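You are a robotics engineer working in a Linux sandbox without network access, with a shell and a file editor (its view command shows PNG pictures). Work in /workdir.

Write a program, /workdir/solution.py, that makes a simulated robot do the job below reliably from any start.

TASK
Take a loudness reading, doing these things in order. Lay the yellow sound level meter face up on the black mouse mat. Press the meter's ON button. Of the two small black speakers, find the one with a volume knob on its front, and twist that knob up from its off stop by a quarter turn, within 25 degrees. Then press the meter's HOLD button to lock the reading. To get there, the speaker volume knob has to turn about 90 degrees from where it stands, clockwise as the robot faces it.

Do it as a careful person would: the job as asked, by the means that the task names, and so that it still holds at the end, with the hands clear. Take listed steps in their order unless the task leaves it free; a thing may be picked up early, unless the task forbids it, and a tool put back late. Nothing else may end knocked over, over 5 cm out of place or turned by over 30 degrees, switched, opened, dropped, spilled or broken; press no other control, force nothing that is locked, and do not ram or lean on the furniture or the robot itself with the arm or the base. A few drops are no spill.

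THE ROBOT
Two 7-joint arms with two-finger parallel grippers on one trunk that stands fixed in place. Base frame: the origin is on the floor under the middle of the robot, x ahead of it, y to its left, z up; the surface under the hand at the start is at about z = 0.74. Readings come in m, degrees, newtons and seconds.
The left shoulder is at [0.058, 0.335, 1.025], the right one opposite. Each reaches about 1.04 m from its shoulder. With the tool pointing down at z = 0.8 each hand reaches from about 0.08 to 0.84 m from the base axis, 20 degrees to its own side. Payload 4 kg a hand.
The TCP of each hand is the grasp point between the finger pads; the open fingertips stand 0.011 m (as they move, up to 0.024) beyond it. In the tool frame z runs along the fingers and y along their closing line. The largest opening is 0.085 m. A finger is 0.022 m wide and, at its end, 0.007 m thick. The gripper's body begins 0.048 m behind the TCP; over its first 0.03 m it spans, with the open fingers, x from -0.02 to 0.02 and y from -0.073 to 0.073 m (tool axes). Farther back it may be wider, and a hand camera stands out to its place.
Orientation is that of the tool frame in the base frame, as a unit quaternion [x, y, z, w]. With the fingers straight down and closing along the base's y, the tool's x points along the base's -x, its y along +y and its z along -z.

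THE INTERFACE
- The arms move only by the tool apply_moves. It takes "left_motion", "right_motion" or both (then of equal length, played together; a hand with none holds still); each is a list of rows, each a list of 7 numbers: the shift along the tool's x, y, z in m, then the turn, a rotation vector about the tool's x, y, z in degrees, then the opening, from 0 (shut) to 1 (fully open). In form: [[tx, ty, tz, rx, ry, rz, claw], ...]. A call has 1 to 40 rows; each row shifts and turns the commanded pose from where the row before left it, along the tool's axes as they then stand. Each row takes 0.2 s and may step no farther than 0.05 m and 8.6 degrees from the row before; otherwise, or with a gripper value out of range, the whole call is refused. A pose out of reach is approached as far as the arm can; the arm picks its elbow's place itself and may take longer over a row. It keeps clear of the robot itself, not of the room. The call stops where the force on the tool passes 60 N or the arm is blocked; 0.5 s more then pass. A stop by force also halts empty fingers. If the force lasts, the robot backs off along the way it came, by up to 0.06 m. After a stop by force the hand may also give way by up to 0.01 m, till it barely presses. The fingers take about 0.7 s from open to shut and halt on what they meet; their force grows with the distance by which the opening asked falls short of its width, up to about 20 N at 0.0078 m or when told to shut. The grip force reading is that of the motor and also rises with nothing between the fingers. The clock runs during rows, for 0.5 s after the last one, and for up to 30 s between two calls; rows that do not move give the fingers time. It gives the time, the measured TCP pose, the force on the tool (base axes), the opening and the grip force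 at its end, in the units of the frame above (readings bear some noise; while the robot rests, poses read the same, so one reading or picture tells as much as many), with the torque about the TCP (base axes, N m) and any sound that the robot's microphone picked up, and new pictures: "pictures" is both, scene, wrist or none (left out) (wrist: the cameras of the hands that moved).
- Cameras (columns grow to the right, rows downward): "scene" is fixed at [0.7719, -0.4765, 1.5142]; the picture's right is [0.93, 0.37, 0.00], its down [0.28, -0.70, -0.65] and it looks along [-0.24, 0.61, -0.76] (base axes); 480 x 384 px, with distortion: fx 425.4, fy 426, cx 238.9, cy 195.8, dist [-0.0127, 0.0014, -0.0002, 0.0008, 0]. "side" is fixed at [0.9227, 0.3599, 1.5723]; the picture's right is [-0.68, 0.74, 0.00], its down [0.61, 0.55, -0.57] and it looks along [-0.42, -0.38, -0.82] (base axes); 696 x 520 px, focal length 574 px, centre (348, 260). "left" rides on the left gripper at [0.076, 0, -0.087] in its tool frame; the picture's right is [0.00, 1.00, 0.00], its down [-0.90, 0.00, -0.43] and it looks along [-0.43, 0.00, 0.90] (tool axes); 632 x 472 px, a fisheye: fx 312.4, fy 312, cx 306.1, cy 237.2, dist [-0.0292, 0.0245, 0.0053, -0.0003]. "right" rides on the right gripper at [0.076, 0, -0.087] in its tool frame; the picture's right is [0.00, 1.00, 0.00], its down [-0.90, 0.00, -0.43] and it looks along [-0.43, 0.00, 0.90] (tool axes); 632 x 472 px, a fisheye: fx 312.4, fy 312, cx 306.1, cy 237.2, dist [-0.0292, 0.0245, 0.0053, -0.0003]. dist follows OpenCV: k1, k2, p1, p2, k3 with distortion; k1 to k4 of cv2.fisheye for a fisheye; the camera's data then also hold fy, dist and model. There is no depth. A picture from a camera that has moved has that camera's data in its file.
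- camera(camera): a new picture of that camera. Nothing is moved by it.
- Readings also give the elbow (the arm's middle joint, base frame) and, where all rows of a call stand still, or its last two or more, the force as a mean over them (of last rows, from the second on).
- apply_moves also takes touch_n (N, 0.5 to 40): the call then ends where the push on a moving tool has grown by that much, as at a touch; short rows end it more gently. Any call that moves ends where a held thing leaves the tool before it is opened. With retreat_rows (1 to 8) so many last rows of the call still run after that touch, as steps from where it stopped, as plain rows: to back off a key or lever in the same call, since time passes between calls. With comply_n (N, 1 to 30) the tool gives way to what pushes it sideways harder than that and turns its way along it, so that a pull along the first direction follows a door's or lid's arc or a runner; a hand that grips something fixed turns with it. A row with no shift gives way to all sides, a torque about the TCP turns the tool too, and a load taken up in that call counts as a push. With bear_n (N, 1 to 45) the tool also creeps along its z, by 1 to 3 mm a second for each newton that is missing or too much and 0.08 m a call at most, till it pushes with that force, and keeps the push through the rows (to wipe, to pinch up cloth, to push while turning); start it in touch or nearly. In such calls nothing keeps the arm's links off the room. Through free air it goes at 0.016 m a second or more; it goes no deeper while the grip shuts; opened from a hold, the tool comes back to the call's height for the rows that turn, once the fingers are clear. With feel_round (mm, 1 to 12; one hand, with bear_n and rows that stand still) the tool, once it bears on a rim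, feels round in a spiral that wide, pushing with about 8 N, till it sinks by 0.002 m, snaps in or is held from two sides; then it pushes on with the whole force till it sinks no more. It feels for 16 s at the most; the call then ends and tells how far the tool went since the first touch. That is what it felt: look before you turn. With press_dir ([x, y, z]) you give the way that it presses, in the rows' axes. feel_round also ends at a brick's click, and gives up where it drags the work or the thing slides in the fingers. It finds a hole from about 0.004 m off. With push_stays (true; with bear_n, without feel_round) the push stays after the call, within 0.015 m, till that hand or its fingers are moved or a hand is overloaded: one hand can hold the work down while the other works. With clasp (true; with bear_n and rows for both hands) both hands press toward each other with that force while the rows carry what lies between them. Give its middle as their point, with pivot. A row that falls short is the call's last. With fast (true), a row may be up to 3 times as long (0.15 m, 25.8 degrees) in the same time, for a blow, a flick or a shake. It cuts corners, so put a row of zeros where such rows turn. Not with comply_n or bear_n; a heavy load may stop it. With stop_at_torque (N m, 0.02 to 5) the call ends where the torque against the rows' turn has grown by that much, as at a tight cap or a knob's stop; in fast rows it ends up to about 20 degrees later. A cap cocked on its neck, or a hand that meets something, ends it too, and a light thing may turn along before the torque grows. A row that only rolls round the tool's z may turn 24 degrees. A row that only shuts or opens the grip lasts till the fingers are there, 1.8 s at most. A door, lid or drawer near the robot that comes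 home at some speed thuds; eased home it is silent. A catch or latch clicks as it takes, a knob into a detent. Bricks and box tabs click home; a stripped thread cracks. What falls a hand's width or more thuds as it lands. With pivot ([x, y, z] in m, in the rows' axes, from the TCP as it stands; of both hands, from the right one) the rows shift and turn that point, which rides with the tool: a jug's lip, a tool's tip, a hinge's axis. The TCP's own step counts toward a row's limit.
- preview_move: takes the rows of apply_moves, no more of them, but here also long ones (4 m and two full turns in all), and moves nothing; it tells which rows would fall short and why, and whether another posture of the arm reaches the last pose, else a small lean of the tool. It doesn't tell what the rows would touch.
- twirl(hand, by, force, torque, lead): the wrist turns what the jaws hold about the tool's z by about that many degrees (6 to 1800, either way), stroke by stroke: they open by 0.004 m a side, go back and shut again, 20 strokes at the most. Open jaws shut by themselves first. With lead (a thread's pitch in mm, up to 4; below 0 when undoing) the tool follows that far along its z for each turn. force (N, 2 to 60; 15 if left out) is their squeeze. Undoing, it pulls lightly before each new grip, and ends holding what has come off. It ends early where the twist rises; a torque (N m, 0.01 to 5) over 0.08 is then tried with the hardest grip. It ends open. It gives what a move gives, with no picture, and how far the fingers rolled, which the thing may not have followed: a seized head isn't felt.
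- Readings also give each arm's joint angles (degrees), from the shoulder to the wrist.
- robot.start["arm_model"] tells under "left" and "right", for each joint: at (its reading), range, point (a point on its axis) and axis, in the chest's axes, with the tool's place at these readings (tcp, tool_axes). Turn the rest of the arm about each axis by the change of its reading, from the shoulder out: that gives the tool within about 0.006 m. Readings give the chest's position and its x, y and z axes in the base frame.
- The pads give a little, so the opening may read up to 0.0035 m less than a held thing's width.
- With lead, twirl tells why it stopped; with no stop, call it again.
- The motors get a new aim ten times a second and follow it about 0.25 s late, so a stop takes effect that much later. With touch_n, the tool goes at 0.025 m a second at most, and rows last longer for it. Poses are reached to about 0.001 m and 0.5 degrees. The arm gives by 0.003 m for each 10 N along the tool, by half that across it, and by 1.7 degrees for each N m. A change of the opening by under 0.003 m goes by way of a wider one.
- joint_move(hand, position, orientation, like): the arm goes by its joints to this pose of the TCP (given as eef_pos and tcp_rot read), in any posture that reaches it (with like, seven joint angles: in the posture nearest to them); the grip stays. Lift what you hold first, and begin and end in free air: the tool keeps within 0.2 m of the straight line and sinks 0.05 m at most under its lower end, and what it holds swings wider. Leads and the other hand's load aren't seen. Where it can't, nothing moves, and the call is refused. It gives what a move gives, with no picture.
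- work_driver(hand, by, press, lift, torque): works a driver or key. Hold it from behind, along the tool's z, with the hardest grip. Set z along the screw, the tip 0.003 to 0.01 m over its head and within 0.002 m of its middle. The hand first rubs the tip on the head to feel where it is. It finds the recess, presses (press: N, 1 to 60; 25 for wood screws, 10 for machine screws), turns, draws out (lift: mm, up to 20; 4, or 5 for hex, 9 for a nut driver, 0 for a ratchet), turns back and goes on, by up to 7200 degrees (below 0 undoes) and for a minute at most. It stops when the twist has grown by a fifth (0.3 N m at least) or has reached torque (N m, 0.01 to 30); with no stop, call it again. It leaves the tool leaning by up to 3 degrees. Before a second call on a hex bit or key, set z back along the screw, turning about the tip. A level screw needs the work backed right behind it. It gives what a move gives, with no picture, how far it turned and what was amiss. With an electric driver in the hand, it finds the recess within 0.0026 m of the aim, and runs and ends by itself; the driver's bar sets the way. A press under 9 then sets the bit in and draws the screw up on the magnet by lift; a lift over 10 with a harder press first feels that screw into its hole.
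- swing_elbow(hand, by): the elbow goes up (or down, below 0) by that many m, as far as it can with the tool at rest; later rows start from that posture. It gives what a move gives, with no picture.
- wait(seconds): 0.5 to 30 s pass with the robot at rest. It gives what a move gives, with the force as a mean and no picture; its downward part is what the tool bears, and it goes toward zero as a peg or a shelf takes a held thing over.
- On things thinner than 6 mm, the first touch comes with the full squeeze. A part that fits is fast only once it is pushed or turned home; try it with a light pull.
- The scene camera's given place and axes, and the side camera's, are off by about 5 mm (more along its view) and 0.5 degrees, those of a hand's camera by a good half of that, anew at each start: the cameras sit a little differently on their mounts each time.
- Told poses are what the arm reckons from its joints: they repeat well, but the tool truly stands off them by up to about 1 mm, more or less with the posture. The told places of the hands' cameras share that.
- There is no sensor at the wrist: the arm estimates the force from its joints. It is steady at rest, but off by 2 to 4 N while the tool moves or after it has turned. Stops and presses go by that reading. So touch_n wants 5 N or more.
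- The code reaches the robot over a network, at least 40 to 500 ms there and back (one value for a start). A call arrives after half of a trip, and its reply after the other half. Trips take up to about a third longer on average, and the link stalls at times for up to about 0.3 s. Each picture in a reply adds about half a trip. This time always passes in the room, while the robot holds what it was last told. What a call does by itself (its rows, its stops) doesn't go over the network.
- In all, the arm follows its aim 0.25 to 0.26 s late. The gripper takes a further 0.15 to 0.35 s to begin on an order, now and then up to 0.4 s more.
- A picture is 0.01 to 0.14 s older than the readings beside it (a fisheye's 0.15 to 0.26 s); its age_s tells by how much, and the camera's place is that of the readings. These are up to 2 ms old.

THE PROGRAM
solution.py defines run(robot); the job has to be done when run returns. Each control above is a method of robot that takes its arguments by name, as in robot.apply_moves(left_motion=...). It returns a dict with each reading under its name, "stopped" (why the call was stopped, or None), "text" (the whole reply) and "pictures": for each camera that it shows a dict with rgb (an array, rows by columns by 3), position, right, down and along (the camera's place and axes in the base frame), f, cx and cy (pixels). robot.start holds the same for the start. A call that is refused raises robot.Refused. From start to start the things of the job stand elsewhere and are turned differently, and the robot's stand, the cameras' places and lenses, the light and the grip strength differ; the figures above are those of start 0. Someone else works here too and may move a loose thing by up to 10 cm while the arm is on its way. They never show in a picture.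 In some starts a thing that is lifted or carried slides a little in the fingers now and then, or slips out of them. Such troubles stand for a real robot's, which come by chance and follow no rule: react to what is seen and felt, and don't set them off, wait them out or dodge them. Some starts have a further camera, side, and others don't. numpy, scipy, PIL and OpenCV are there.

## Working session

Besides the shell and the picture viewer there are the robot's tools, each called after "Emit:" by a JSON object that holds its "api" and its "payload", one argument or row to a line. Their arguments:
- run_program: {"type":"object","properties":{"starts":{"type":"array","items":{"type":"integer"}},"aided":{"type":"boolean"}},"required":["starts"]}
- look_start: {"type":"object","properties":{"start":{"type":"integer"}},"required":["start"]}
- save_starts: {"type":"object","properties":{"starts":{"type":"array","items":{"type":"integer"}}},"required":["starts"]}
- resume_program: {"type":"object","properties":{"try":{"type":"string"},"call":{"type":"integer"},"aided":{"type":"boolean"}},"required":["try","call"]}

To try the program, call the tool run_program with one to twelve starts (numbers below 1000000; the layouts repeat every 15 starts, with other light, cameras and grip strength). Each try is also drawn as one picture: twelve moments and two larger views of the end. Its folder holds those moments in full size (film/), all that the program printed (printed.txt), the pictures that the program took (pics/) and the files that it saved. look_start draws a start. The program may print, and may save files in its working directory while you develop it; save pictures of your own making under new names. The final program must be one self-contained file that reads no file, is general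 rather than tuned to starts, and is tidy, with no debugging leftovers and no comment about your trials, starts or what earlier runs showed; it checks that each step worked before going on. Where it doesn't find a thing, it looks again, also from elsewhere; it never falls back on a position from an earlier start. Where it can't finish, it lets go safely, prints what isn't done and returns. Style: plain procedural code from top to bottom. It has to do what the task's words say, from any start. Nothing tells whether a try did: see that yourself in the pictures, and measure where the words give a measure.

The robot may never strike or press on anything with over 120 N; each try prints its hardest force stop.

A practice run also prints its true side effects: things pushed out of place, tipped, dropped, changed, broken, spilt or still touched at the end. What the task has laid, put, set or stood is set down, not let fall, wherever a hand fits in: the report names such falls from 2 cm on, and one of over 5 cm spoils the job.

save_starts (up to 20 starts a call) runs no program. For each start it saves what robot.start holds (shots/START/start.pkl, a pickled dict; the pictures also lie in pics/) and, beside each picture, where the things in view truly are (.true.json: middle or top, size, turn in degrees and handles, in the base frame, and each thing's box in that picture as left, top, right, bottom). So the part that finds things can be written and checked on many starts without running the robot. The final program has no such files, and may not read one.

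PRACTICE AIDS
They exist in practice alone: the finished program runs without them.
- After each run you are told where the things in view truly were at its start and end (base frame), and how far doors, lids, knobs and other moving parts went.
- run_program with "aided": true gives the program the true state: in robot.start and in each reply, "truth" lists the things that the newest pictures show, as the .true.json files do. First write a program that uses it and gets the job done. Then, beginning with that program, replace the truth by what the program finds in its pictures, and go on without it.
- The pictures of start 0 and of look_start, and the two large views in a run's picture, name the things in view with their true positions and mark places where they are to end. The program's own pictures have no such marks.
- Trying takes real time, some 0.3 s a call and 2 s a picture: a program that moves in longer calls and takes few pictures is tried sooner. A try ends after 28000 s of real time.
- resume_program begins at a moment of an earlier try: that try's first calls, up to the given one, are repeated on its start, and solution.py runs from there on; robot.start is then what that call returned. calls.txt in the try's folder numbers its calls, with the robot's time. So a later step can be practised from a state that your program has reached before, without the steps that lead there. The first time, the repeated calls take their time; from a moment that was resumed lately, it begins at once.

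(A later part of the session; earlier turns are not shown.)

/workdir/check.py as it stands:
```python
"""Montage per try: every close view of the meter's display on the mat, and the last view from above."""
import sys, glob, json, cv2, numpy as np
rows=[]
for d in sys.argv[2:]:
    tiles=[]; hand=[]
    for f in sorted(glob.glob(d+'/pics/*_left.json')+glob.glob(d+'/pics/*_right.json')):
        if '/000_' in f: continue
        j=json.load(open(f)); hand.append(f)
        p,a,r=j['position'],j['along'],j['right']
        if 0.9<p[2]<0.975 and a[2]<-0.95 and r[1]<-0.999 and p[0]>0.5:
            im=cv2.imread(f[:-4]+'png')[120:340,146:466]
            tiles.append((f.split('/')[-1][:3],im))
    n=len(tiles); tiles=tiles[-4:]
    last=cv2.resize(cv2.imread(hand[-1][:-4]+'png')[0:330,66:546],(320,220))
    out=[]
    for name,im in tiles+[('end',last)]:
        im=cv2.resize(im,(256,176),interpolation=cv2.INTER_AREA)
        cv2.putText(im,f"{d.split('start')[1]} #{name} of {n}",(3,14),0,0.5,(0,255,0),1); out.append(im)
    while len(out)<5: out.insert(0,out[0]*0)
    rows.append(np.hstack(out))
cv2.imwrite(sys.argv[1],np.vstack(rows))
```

Emit:
{"api": "run_program", "payload": {
  "starts": [5008,5009,5010,5011,5012,5013,5014]
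}}

```text
start 5008: the program ran to its end; ended at 171 s after 85 calls; force stops 0; side effects: none; picture: runs/030_start5008/film.png
truly, at the start (base frame, m): sound level meter middle [0.336, 0.018, 0.754], turned 93.0 degrees; mouse mat middle [0.711, 0.006, 0.741], turned -90.0 degrees; meter power button middle [0.38, 0.02, 0.769], slid to -0.0 (shut 0.0, open 0.001); speaker volume knob middle [0.973, 0.052, 0.782], turned to 0.0 degrees (shut 0.0, open 270.0); meter hold button middle [0.352, 0.019, 0.769], slid to -0.0 (shut 0.0, open 0.001); blue usb stick middle [0.565, -0.175, 0.744], turned 10.0 degrees; play button middle [0.684, -0.228, 0.755], slid to -0.0 (shut 0.0, open 0.001); player volume knob middle [0.68, -0.256, 0.759], turned to 200.0 degrees (shut 0.0, open 270.0); music player middle [0.71, -0.24, 0.747], turned -90.0 degrees; computer mouse middle [0.4, -0.35, 0.759], turned -90.0 degrees; player lead mini plug middle [0.764, -0.224, 0.747], turned -90.0 degrees; keyboard middle [0.615, 0.45, 0.753], turned -88.0 degrees; charging plug middle [0.801, -0.275, 0.743], turned 95.0 degrees; earbud cord middle [0.79, 0.204, 0.743]; yellow patch lead middle [0.707, -0.443, 0.743]; player lead middle [0.87, -0.126, 0.742]
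truly, at the end (base frame, m): sound level meter middle [0.697, 0.001, 0.757], turned 0.0 degrees; mouse mat middle [0.711, 0.006, 0.741], turned -90.0 degrees; meter power button middle [0.697, -0.043, 0.772], slid to -0.0 (shut 0.0, open 0.001); speaker volume knob middle [0.973, 0.053, 0.782], turned to 90.9 degrees (shut 0.0, open 270.0); meter hold button middle [0.697, -0.015, 0.772], slid to -0.0 (shut 0.0, open 0.001); computer mouse middle [0.4, -0.35, 0.759], turned -90.0 degrees; blue usb stick middle [0.565, -0.175, 0.744], turned 10.0 degrees; play button middle [0.684, -0.228, 0.755], slid to -0.0 (shut 0.0, open 0.001); player volume knob middle [0.68, -0.256, 0.759], turned to 200.0 degrees (shut 0.0, open 270.0); music player middle [0.71, -0.24, 0.747], turned -90.0 degrees; right earbud middle [0.805, 0.154, 0.752], turned -90.0 degrees; yellow patch lead middle [0.707, -0.443, 0.743]; player lead mini plug middle [0.764, -0.224, 0.747], turned -90.0 degrees; earbud cord middle [0.79, 0.204, 0.743]; green patch lead middle [0.723, -0.575, 0.743]; cord clip middle [0.823, 0.204, 0.744], turned -93.0 degrees
truly, parts that move: meter power button slides from 0 (shut) to 1 (open) mm: -0 at the start, -0 to -0 on the way, -0 at the end; speaker volume knob turns from 0 (shut) to 270 (open) degrees: 0 at the start, 0 to 91 on the way, 90.9 at the end; meter hold button slides from 0 (shut) to 1 (open) mm: -0 at the start, -0 to -0 on the way, -0 at the end; play button slides from 0 (shut) to 1 (open) mm: -0 at the start, -0 to -0 on the way, -0 at the end; player volume knob turns from 0 (shut) to 270 (open) degrees: 200 at the start, 200 to 200 on the way, 200 at the end; lamp arm turns from 0 (shut) to 70 (open) degrees: 0 at the start, 0 to 0 on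 the way, 0 at the end; lamp button slides from 0 (shut) to 1 (open) mm: -0 at the start, -0 to -0 on the way, -0 at the end; fourth mixer level knob turns from 0 (shut) to 270 (open) degrees: 145 at the start, 145 to 145 on the way, 145 at the end
Done: lay the meter on the mat.
Done: press ON.
Done: turn the speaker's knob up.
Done: press HOLD.

start 5009: the program ran to its end; ended at 212 s after 89 calls; force stops 0; side effects: none; picture: runs/030_start5009/film.png
truly, at the start (base frame, m): sound level meter middle [0.286, 0.217, 0.754], turned -128.0 degrees; mouse mat middle [0.661, 0.056, 0.741], turned -90.0 degrees; meter power button middle [0.251, 0.244, 0.769], slid to -0.0 (shut 0.0, open 0.001); speaker volume knob middle [0.923, 0.102, 0.782], turned to 0.0 degrees (shut 0.0, open 270.0); meter hold button middle [0.273, 0.227, 0.769], slid to -0.0 (shut 0.0, open 0.001); keyboard middle [0.565, 0.5, 0.753], turned -88.0 degrees; blue usb stick middle [0.515, -0.125, 0.744], turned 10.0 degrees; play button middle [0.634, -0.178, 0.755], slid to -0.0 (shut 0.0, open 0.001); player volume knob middle [0.63, -0.206, 0.759], turned to 200.0 degrees (shut 0.0, open 270.0); music player middle [0.66, -0.19, 0.747], turned -90.0 degrees; earbud cord middle [0.74, 0.254, 0.743]; computer mouse middle [0.35, -0.3, 0.759], turned -90.0 degrees; player lead mini plug middle [0.714, -0.174, 0.747], turned -90.0 degrees; left earbud middle [0.802, 0.303, 0.753], turned -90.0 degrees; right earbud middle [0.755, 0.205, 0.752], turned -90.0 degrees; earbud cord middle [0.799, 0.253, 0.744]
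truly, at the end (base frame, m): sound level meter middle [0.65, 0.059, 0.757], turned -180.0 degrees; mouse mat middle [0.661, 0.056, 0.741], turned -90.0 degrees; meter power button middle [0.649, 0.103, 0.772], slid to -0.0 (shut 0.0, open 0.001); speaker volume knob middle [0.922, 0.102, 0.782], turned to 90.9 degrees (shut 0.0, open 270.0); meter hold button middle [0.65, 0.075, 0.772], slid to -0.0 (shut 0.0, open 0.001); computer mouse middle [0.35, -0.3, 0.759], turned -90.0 degrees; blue usb stick middle [0.515, -0.125, 0.744], turned 10.0 degrees; play button middle [0.634, -0.178, 0.755], slid to -0.0 (shut 0.0, open 0.001); yellow patch lead middle [0.657, -0.393, 0.743]; green patch lead middle [0.673, -0.525, 0.743]; player volume knob middle [0.63, -0.206, 0.759], turned to 200.0 degrees (shut 0.0, open 270.0); right earbud middle [0.755, 0.205, 0.752], turned -90.0 degrees; music player middle [0.66, -0.19, 0.747], turned -90.0 degrees; earbud cord middle [0.74, 0.254, 0.743]; player lead mini plug middle [0.714, -0.174, 0.747], turned -90.0 degrees; left plug of the green patch lead middle [0.737, -0.484, 0.745], turned -108.0 degrees
truly, parts that move: meter power button slides from 0 (shut) to 1 (open) mm: -0 at the start, -0 to -0 on the way, -0 at the end; speaker volume knob turns from 0 (shut) to 270 (open) degrees: 0 at the start, 0 to 90.9 on the way, 90.9 at the end; meter hold button slides from 0 (shut) to 1 (open) mm: -0 at the start, -0 to -0 on the way, -0 at the end; play button slides from 0 (shut) to 1 (open) mm: -0 at the start, -0 to -0 on the way, -0 at the end; player volume knob turns from 0 (shut) to 270 (open) degrees: 200 at the start, 200 to 200 on the way, 200 at the end; earbud power button slides from 0 (shut) to 1 (open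) mm: -0 at the start, -0 to -0 on the way, -0 at the end; fourth mixer level knob turns from 0 (shut) to 270 (open) degrees: 145 at the start, 145 to 145 on the way, 145 at the end; third mixer level knob turns from 0 (shut) to 270 (open) degrees: 268 at the start, 268 to 268 on the way, 268 at the end
Done: lay the meter on the mat.
Done: press ON.
Done: turn the speaker's knob up.
Done: press HOLD.

start 5010: the program ran to its end; ended at 215 s after 100 calls; force stops 0; side effects: none; picture: runs/030_start5010/film.png
truly, at the start (base frame, m): sound level meter middle [0.483, -0.058, 0.754], turned -179.0 degrees; mouse mat middle [0.661, 0.006, 0.741], turned -90.0 degrees; meter power button middle [0.483, -0.014, 0.769], slid to -0.0 (shut 0.0, open 0.001); speaker volume knob middle [0.923, 0.052, 0.782], turned to 0.0 degrees (shut 0.0, open 270.0); meter hold button middle [0.483, -0.042, 0.769], slid to -0.0 (shut 0.0, open 0.001); blue usb stick middle [0.515, -0.175, 0.744], turned 10.0 degrees; player volume knob middle [0.63, -0.256, 0.759], turned to 200.0 degrees (shut 0.0, open 270.0); play button middle [0.634, -0.228, 0.755], slid to -0.0 (shut 0.0, open 0.001); music player middle [0.66, -0.24, 0.747], turned -90.0 degrees; computer mouse middle [0.35, -0.35, 0.759], turned -90.0 degrees; player lead mini plug middle [0.714, -0.224, 0.747], turned -90.0 degrees; charging plug middle [0.751, -0.274, 0.743], turned 95.0 degrees; earbud cord middle [0.74, 0.204, 0.743]; right earbud middle [0.755, 0.155, 0.752], turned -90.0 degrees; yellow patch lead middle [0.657, -0.443, 0.743]; keyboard middle [0.565, 0.45, 0.753], turned -88.0 degrees
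truly, at the end (base frame, m): sound level meter middle [0.643, 0.008, 0.757], turned -180.0 degrees; mouse mat middle [0.661, 0.006, 0.741], turned -90.0 degrees; meter power button middle [0.643, 0.052, 0.772], slid to -0.0 (shut 0.0, open 0.001); speaker volume knob middle [0.923, 0.053, 0.782], turned to 90.8 degrees (shut 0.0, open 270.0); meter hold button middle [0.643, 0.024, 0.772], slid to -0.0 (shut 0.0, open 0.001); computer mouse middle [0.35, -0.35, 0.759], turned -90.0 degrees; blue usb stick middle [0.515, -0.175, 0.744], turned 10.0 degrees; play button middle [0.634, -0.228, 0.755], slid to -0.0 (shut 0.0, open 0.001); yellow patch lead middle [0.657, -0.443, 0.743]; player volume knob middle [0.63, -0.256, 0.759], turned to 200.0 degrees (shut 0.0, open 270.0); green patch lead middle [0.673, -0.575, 0.743]; music player middle [0.66, -0.24, 0.747], turned -90.0 degrees; right earbud middle [0.755, 0.155, 0.752], turned -90.0 degrees; player lead mini plug middle [0.714, -0.224, 0.747], turned -90.0 degrees; earbud cord middle [0.74, 0.204, 0.743]; left plug of the green patch lead middle [0.737, -0.534, 0.745], turned -108.0 degrees
truly, parts that move: meter power button slides from 0 (shut) to 1 (open) mm: -0 at the start, -0 to -0 on the way, -0 at the end; speaker volume knob turns from 0 (shut) to 270 (open) degrees: 0 at the start, 0 to 90.8 on the way, 90.8 at the end; meter hold button slides from 0 (shut) to 1 (open) mm: -0 at the start, -0 to -0 on the way, -0 at the end; player volume knob turns from 0 (shut) to 270 (open) degrees: 200 at the start, 200 to 200 on the way, 200 at the end; play button slides from 0 (shut) to 1 (open) mm: -0 at the start, -0 to -0 on the way, -0 at the end; earbud power button slides from 0 (shut) to 1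 (open) mm: -0 at the start, -0 to -0 on the way, -0 at the end; monitor power button slides from 0 (shut) to 1 (open) mm: -0 at the start, -0 to -0 on the way, -0 at the end; lamp arm turns from 0 (shut) to 70 (open) degrees: 0 at the start, 0 to 0 on the way, 0 at the end
The meter slipped out of the fingers.
Done: lay the meter on the mat.
Done: press ON.
Done: turn the speaker's knob up.
Done: press HOLD.

start 5011: the program ran to its end; ended at 174 s after 96 calls; force stops 0; side effects: none; picture: runs/030_start5011/film.png
truly, at the start (base frame, m): sound level meter middle [0.306, -0.153, 0.754], turned 2.0 degrees; mouse mat middle [0.74, -0.069, 0.743], turned 175.0 degrees; meter power button middle [0.308, -0.197, 0.769], slid to -0.0 (shut 0.0, open 0.001); speaker volume knob middle [0.973, 0.002, 0.782], turned to 0.0 degrees (shut 0.0, open 270.0); meter hold button middle [0.307, -0.169, 0.769], slid to -0.0 (shut 0.0, open 0.001); blue usb stick middle [0.565, -0.225, 0.744], turned 10.0 degrees; computer mouse middle [0.4, -0.4, 0.759], turned -90.0 degrees; player volume knob middle [0.68, -0.306, 0.759], turned to 200.0 degrees (shut 0.0, open 270.0); play button middle [0.684, -0.278, 0.755], slid to -0.0 (shut 0.0, open 0.001); music player middle [0.71, -0.29, 0.747], turned -90.0 degrees; earbud cord middle [0.79, 0.154, 0.743]; right earbud middle [0.805, 0.105, 0.752], turned -90.0 degrees; keyboard middle [0.615, 0.4, 0.753], turned -88.0 degrees; player lead mini plug middle [0.764, -0.274, 0.747], turned -90.0 degrees; earbud cord middle [0.849, 0.153, 0.744]; left earbud middle [0.852, 0.203, 0.753], turned -90.0 degrees
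truly, at the end (base frame, m): sound level meter middle [0.681, -0.07, 0.758], turned -6.0 degrees; mouse mat middle [0.74, -0.069, 0.743], turned 175.0 degrees; meter power button middle [0.676, -0.114, 0.773], slid to -0.0 (shut 0.0, open 0.001); speaker volume knob middle [0.973, 0.001, 0.782], turned to 91.8 degrees (shut 0.0, open 270.0); meter hold button middle [0.679, -0.086, 0.773], slid to -0.0 (shut 0.0, open 0.001); computer mouse middle [0.4, -0.4, 0.759], turned -90.0 degrees; blue usb stick middle [0.565, -0.225, 0.744], turned 10.0 degrees; play button middle [0.684, -0.278, 0.755], slid to -0.0 (shut 0.0, open 0.001); player volume knob middle [0.68, -0.306, 0.759], turned to 200.0 degrees (shut 0.0, open 270.0); music player middle [0.71, -0.29, 0.747], turned -90.0 degrees; player lead mini plug middle [0.764, -0.274, 0.747], turned -90.0 degrees; right earbud middle [0.805, 0.105, 0.752], turned -90.0 degrees; yellow patch lead middle [0.707, -0.493, 0.743]; earbud cord middle [0.79, 0.154, 0.743]; player lead middle [0.87, -0.176, 0.742]; cord clip middle [0.822, 0.154, 0.744], turned -93.0 degrees
truly, parts that move: meter power button slides from 0 (shut) to 1 (open) mm: -0 at the start, -0 to -0 on the way, -0 at the end; speaker volume knob turns from 0 (shut) to 270 (open) degrees: 0 at the start, 0 to 91.8 on the way, 91.8 at the end; meter hold button slides from 0 (shut) to 1 (open) mm: -0 at the start, -0 to -0 on the way, -0 at the end; player volume knob turns from 0 (shut) to 270 (open) degrees: 200 at the start, 200 to 200 on the way, 200 at the end; play button slides from 0 (shut) to 1 (open) mm: -0 at the start, -0 to -0 on the way, -0 at the end; lamp button slides from 0 (shut) to 1 (open) mm: -0 at the start, -0 to -0 on the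 way, -0 at the end; fourth mixer level knob turns from 0 (shut) to 270 (open) degrees: 145 at the start, 145 to 145 on the way, 145 at the end; third mixer level knob turns from 0 (shut) to 270 (open) degrees: 268 at the start, 268 to 268 on the way, 268 at the end
Done: lay the meter on the mat.
Done: press ON.
Done: turn the speaker's knob up.
Done: press HOLD.

start 5012: the program ran to its end; ended at 152 s after 82 calls; force stops 0; side effects: none; picture: runs/030_start5012/film.png
truly, at the start (base frame, m): sound level meter middle [0.489, 0.012, 0.754], turned -96.0 degrees; mouse mat middle [0.711, 0.006, 0.741], turned -90.0 degrees; meter power button middle [0.445, 0.016, 0.769], slid to -0.0 (shut 0.0, open 0.001); speaker volume knob middle [0.973, 0.052, 0.782], turned to 0.0 degrees (shut 0.0, open 270.0); meter hold button middle [0.473, 0.013, 0.769], slid to -0.0 (shut 0.0, open 0.001); blue usb stick middle [0.565, -0.175, 0.744], turned 10.0 degrees; play button middle [0.684, -0.228, 0.755], slid to -0.0 (shut 0.0, open 0.001); player volume knob middle [0.68, -0.256, 0.759], turned to 200.0 degrees (shut 0.0, open 270.0); music player middle [0.71, -0.24, 0.747], turned -90.0 degrees; computer mouse middle [0.4, -0.35, 0.759], turned -90.0 degrees; player lead mini plug middle [0.764, -0.224, 0.747], turned -90.0 degrees; earbud cord middle [0.79, 0.204, 0.743]; keyboard middle [0.615, 0.45, 0.753], turned -88.0 degrees; right earbud middle [0.805, 0.154, 0.752], turned -90.0 degrees; charging plug middle [0.801, -0.275, 0.743], turned 95.0 degrees; earbud cord middle [0.849, 0.202, 0.744]
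truly, at the end (base frame, m): sound level meter middle [0.693, 0.006, 0.757], turned 180.0 degrees; mouse mat middle [0.711, 0.006, 0.741], turned -90.0 degrees; meter power button middle [0.693, 0.05, 0.772], slid to -0.0 (shut 0.0, open 0.001); speaker volume knob middle [0.973, 0.054, 0.782], turned to 91.6 degrees (shut 0.0, open 270.0); meter hold button middle [0.693, 0.022, 0.772], slid to -0.0 (shut 0.0, open 0.001); computer mouse middle [0.4, -0.35, 0.759], turned -90.0 degrees; blue usb stick middle [0.565, -0.175, 0.744], turned 10.0 degrees; play button middle [0.684, -0.228, 0.755], slid to -0.0 (shut 0.0, open 0.001); player volume knob middle [0.68, -0.256, 0.759], turned to 200.0 degrees (shut 0.0, open 270.0); music player middle [0.71, -0.24, 0.747], turned -90.0 degrees; right earbud middle [0.805, 0.154, 0.752], turned -90.0 degrees; yellow patch lead middle [0.707, -0.443, 0.743]; player lead mini plug middle [0.764, -0.224, 0.747], turned -90.0 degrees; earbud cord middle [0.79, 0.204, 0.743]; green patch lead middle [0.723, -0.575, 0.743]; cord clip middle [0.823, 0.204, 0.744], turned -93.0 degrees
truly, parts that move: meter power button slides from 0 (shut) to 1 (open) mm: -0 at the start, -0 to -0 on the way, -0 at the end; speaker volume knob turns from 0 (shut) to 270 (open) degrees: 0 at the start, 0 to 91.6 on the way, 91.6 at the end; meter hold button slides from 0 (shut) to 1 (open) mm: -0 at the start, -0 to -0 on the way, -0 at the end; play button slides from 0 (shut) to 1 (open) mm: -0 at the start, -0 to -0 on the way, -0 at the end; player volume knob turns from 0 (shut) to 270 (open) degrees: 200 at the start, 200 to 200 on the way, 200 at the end; earbud power button slides from 0 (shut) to 1 (open) mm: -0 at the start, -0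 to -0 on the way, -0 at the end; fourth mixer level knob turns from 0 (shut) to 270 (open) degrees: 145 at the start, 145 to 145 on the way, 145 at the end; lamp arm turns from 0 (shut) to 70 (open) degrees: 0 at the start, 0 to 0 on the way, 0 at the end
Done: lay the meter on the mat.
Done: press ON.
Done: turn the speaker's knob up.
Done: press HOLD.

start 5013: the program ran to its end; ended at 188 s after 85 calls; force stops 0; side effects: none; picture: runs/030_start5013/film.png
truly, at the start (base frame, m): sound level meter middle [0.46, 0.132, 0.754], turned -26.0 degrees; mouse mat middle [0.711, 0.006, 0.741], turned -90.0 degrees; meter power button middle [0.44, 0.092, 0.769], slid to -0.0 (shut 0.0, open 0.001); speaker volume knob middle [0.973, 0.052, 0.782], turned to 0.0 degrees (shut 0.0, open 270.0); meter hold button middle [0.453, 0.117, 0.769], slid to -0.0 (shut 0.0, open 0.001); blue usb stick middle [0.565, -0.175, 0.744], turned 10.0 degrees; player volume knob middle [0.68, -0.256, 0.759], turned to 200.0 degrees (shut 0.0, open 270.0); play button middle [0.684, -0.228, 0.755], slid to -0.0 (shut 0.0, open 0.001); computer mouse middle [0.4, -0.35, 0.759], turned -90.0 degrees; music player middle [0.71, -0.24, 0.747], turned -90.0 degrees; keyboard middle [0.615, 0.45, 0.753], turned -88.0 degrees; player lead mini plug middle [0.764, -0.224, 0.747], turned -90.0 degrees; earbud cord middle [0.79, 0.204, 0.743]; right earbud middle [0.805, 0.154, 0.752], turned -90.0 degrees; charging plug middle [0.801, -0.275, 0.743], turned 95.0 degrees; yellow patch lead middle [0.707, -0.443, 0.743]
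truly, at the end (base frame, m): sound level meter middle [0.697, 0.001, 0.757], turned 0.0 degrees; mouse mat middle [0.711, 0.006, 0.741], turned -90.0 degrees; meter power button middle [0.697, -0.043, 0.772], slid to -0.0 (shut 0.0, open 0.001); speaker volume knob middle [0.973, 0.052, 0.782], turned to 90.5 degrees (shut 0.0, open 270.0); meter hold button middle [0.697, -0.015, 0.772], slid to -0.0 (shut 0.0, open 0.001); computer mouse middle [0.4, -0.35, 0.759], turned -90.0 degrees; blue usb stick middle [0.565, -0.175, 0.744], turned 10.0 degrees; play button middle [0.684, -0.228, 0.755], slid to -0.0 (shut 0.0, open 0.001); player volume knob middle [0.68, -0.256, 0.759], turned to 200.0 degrees (shut 0.0, open 270.0); music player middle [0.71, -0.24, 0.747], turned -90.0 degrees; right earbud middle [0.805, 0.154, 0.752], turned -90.0 degrees; yellow patch lead middle [0.707, -0.443, 0.743]; player lead mini plug middle [0.764, -0.224, 0.747], turned -90.0 degrees; earbud cord middle [0.79, 0.204, 0.743]; green patch lead middle [0.723, -0.575, 0.743]; cord clip middle [0.823, 0.204, 0.744], turned -93.0 degrees
truly, parts that move: meter power button slides from 0 (shut) to 1 (open) mm: -0 at the start, -0 to -0 on the way, -0 at the end; speaker volume knob turns from 0 (shut) to 270 (open) degrees: 0 at the start, 0 to 91 on the way, 90.5 at the end; meter hold button slides from 0 (shut) to 1 (open) mm: -0 at the start, -0 to -0 on the way, -0 at the end; player volume knob turns from 0 (shut) to 270 (open) degrees: 200 at the start, 200 to 200 on the way, 200 at the end; play button slides from 0 (shut) to 1 (open) mm: -0 at the start, -0 to -0 on the way, -0 at the end; earbud power button slides from 0 (shut) to 1 (open) mm: -0 at the start, -0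 to -0 on the way, -0 at the end; lamp arm turns from 0 (shut) to 70 (open) degrees: 0 at the start, 0 to 0 on the way, 0 at the end; monitor power button slides from 0 (shut) to 1 (open) mm: -0 at the start, -0 to -0 on the way, -0 at the end
Done: lay the meter on the mat.
Done: press ON.
Done: turn the speaker's knob up.
Done: press HOLD.

start 5014: the program ran to its end; ended at 191 s after 85 calls; force stops 0; side effects: none; picture: runs/030_start5014/film.png
truly, at the start (base frame, m): sound level meter middle [0.339, -0.076, 0.754], turned -160.0 degrees; mouse mat middle [0.549, 0.061, 0.741], turned -82.0 degrees; meter power button middle [0.323, -0.034, 0.769], slid to -0.0 (shut 0.0, open 0.001); speaker volume knob middle [0.923, 0.052, 0.782], turned to 0.0 degrees (shut 0.0, open 270.0); meter hold button middle [0.333, -0.061, 0.769], slid to -0.0 (shut 0.0, open 0.001); blue usb stick middle [0.515, -0.175, 0.744], turned 10.0 degrees; player volume knob middle [0.63, -0.256, 0.759], turned to 200.0 degrees (shut 0.0, open 270.0); play button middle [0.634, -0.228, 0.755], slid to -0.0 (shut 0.0, open 0.001); music player middle [0.66, -0.24, 0.747], turned -90.0 degrees; keyboard middle [0.565, 0.45, 0.753], turned -88.0 degrees; earbud cord middle [0.74, 0.204, 0.743]; computer mouse middle [0.35, -0.35, 0.759], turned -90.0 degrees; player lead mini plug middle [0.714, -0.224, 0.747], turned -90.0 degrees; right earbud middle [0.755, 0.155, 0.752], turned -90.0 degrees; left earbud middle [0.802, 0.253, 0.753], turned -90.0 degrees; earbud cord middle [0.799, 0.203, 0.744]
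truly, at the end (base frame, m): sound level meter middle [0.533, 0.06, 0.757], turned -172.0 degrees; mouse mat middle [0.549, 0.061, 0.741], turned -82.0 degrees; meter power button middle [0.527, 0.104, 0.772], slid to -0.0 (shut 0.0, open 0.001); speaker volume knob middle [0.924, 0.052, 0.782], turned to 91.3 degrees (shut 0.0, open 270.0); meter hold button middle [0.531, 0.076, 0.772], slid to -0.0 (shut 0.0, open 0.001); computer mouse middle [0.35, -0.35, 0.759], turned -90.0 degrees; blue usb stick middle [0.515, -0.175, 0.744], turned 10.0 degrees; yellow patch lead middle [0.657, -0.443, 0.743]; green patch lead middle [0.673, -0.575, 0.743]; player volume knob middle [0.63, -0.256, 0.759], turned to 200.0 degrees (shut 0.0, open 270.0); play button middle [0.634, -0.228, 0.755], slid to -0.0 (shut 0.0, open 0.001); left plug of the green patch lead middle [0.737, -0.534, 0.745], turned -108.0 degrees; right earbud middle [0.755, 0.155, 0.752], turned -90.0 degrees; right plug of the yellow patch lead middle [0.747, -0.472, 0.745], turned -100.0 degrees; earbud cord middle [0.74, 0.204, 0.743]; music player middle [0.66, -0.24, 0.747], turned -90.0 degrees
truly, parts that move: meter power button slides from 0 (shut) to 1 (open) mm: -0 at the start, -0 to -0 on the way, -0 at the end; speaker volume knob turns from 0 (shut) to 270 (open) degrees: 0 at the start, 0 to 91.3 on the way, 91.3 at the end; meter hold button slides from 0 (shut) to 1 (open) mm: -0 at the start, -0 to -0 on the way, -0 at the end; player volume knob turns from 0 (shut) to 270 (open) degrees: 200 at the start, 200 to 200 on the way, 200 at the end; play button slides from 0 (shut) to 1 (open) mm: -0 at the start, -0 to -0 on the way, -0 at the end; earbud power button slides from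 0 (shut) to 1 (open) mm: -0 at the start, -0 to -0 on the way, -0 at the end; fourth mixer level knob turns from 0 (shut) to 270 (open) degrees: 145 at the start, 145 to 145 on the way, 145 at the end; lamp arm turns from 0 (shut) to 70 (open) degrees: 0 at the start, 0 to 0 on the way, 0 at the end
Done: lay the meter on the mat.
Done: press ON.
Done: turn the speaker's knob up.
Done: press HOLD.
```

```bash
cd /workdir && python3 check.py v/check.png runs/030_start* && cat runs/030_start5010/printed.txt && sed -n 1,45p runs/030_start5010/calls.txt | cut -c1-220 && ls runs/030_start5010 runs/030_start5010/pics | head -80
```

```text
The meter slipped out of the fingers.
Done: lay the meter on the mat.
Done: press ON.
Done: turn the speaker's knob up.
Done: press HOLD.
1 0.3 s camera
2 1.0 s camera
3 1.4 s camera
4 6.4 s joint_move
5 17.2 s joint_move
6 18.6 s apply_moves
7 18.9 s camera
8 29.2 s joint_move
9 30.7 s apply_moves
10 32.2 s apply_moves
11 32.5 s camera
12 35.7 s apply_moves
13 36.0 s camera
14 38.8 s apply_moves
15 39.1 s camera
16 42.5 s apply_moves
17 44.6 s apply_moves
18 46.4 s apply_moves
19 48.5 s apply_moves
20 50.5 s apply_moves
21 51.9 s apply_moves
22 54.0 s apply_moves
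23 60.8 s joint_move
24 62.2 s apply_moves
25 62.4 s camera
26 71.7 s joint_move
27 73.1 s apply_moves
28 74.7 s apply_moves
29 74.9 s camera
30 77.7 s apply_moves
31 78.0 s camera
32 80.7 s apply_moves
33 81.0 s camera
34 84.4 s apply_moves
35 86.4 s apply_moves
36 88.2 s apply_moves
37 90.8 s apply_moves
38 91.2 s camera
39 91.6 s camera
40 92.0 s camera
41 99.0 s apply_moves
42 101.0 s apply_moves
43 102.6 s apply_moves
44 104.5 s apply_moves
45 111.6 s joint_move
runs/030_start5010:
calls.txt
film
film.png
pics
printed.txt
solution.py

runs/030_start5010/pics:
000_left.json
000_left.png
000_right.json
000_right.png
000_scene.json
000_scene.png
000_side.json
000_side.png
001_left.json
001_left.png
002_scene.json
002_scene.png
003_side.json
003_side.png
009_left.json
009_left.png
014_left.json
014_left.png
017_left.json
017_left.png
019_left.json
019_left.png
033_left.json
033_left.png
038_left.json
038_left.png
041_left.json
041_left.png
043_left.json
043_left.png
050_left.json
050_left.png
051_scene.json
051_scene.png
052_side.json
052_side.png
062_left.json
062_left.png
065_left.json
065_left.png
074_left.json
074_left.png
080_left.json
080_left.png
083_left.json
083_left.png
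086_left.json
086_left.png
095_left.json
095_left.png
105_left.json
105_left.png
110_left.json
110_left.png
112_left.json
112_left.png
121_left.json
121_left.png
126_left.json
126_left.png
```

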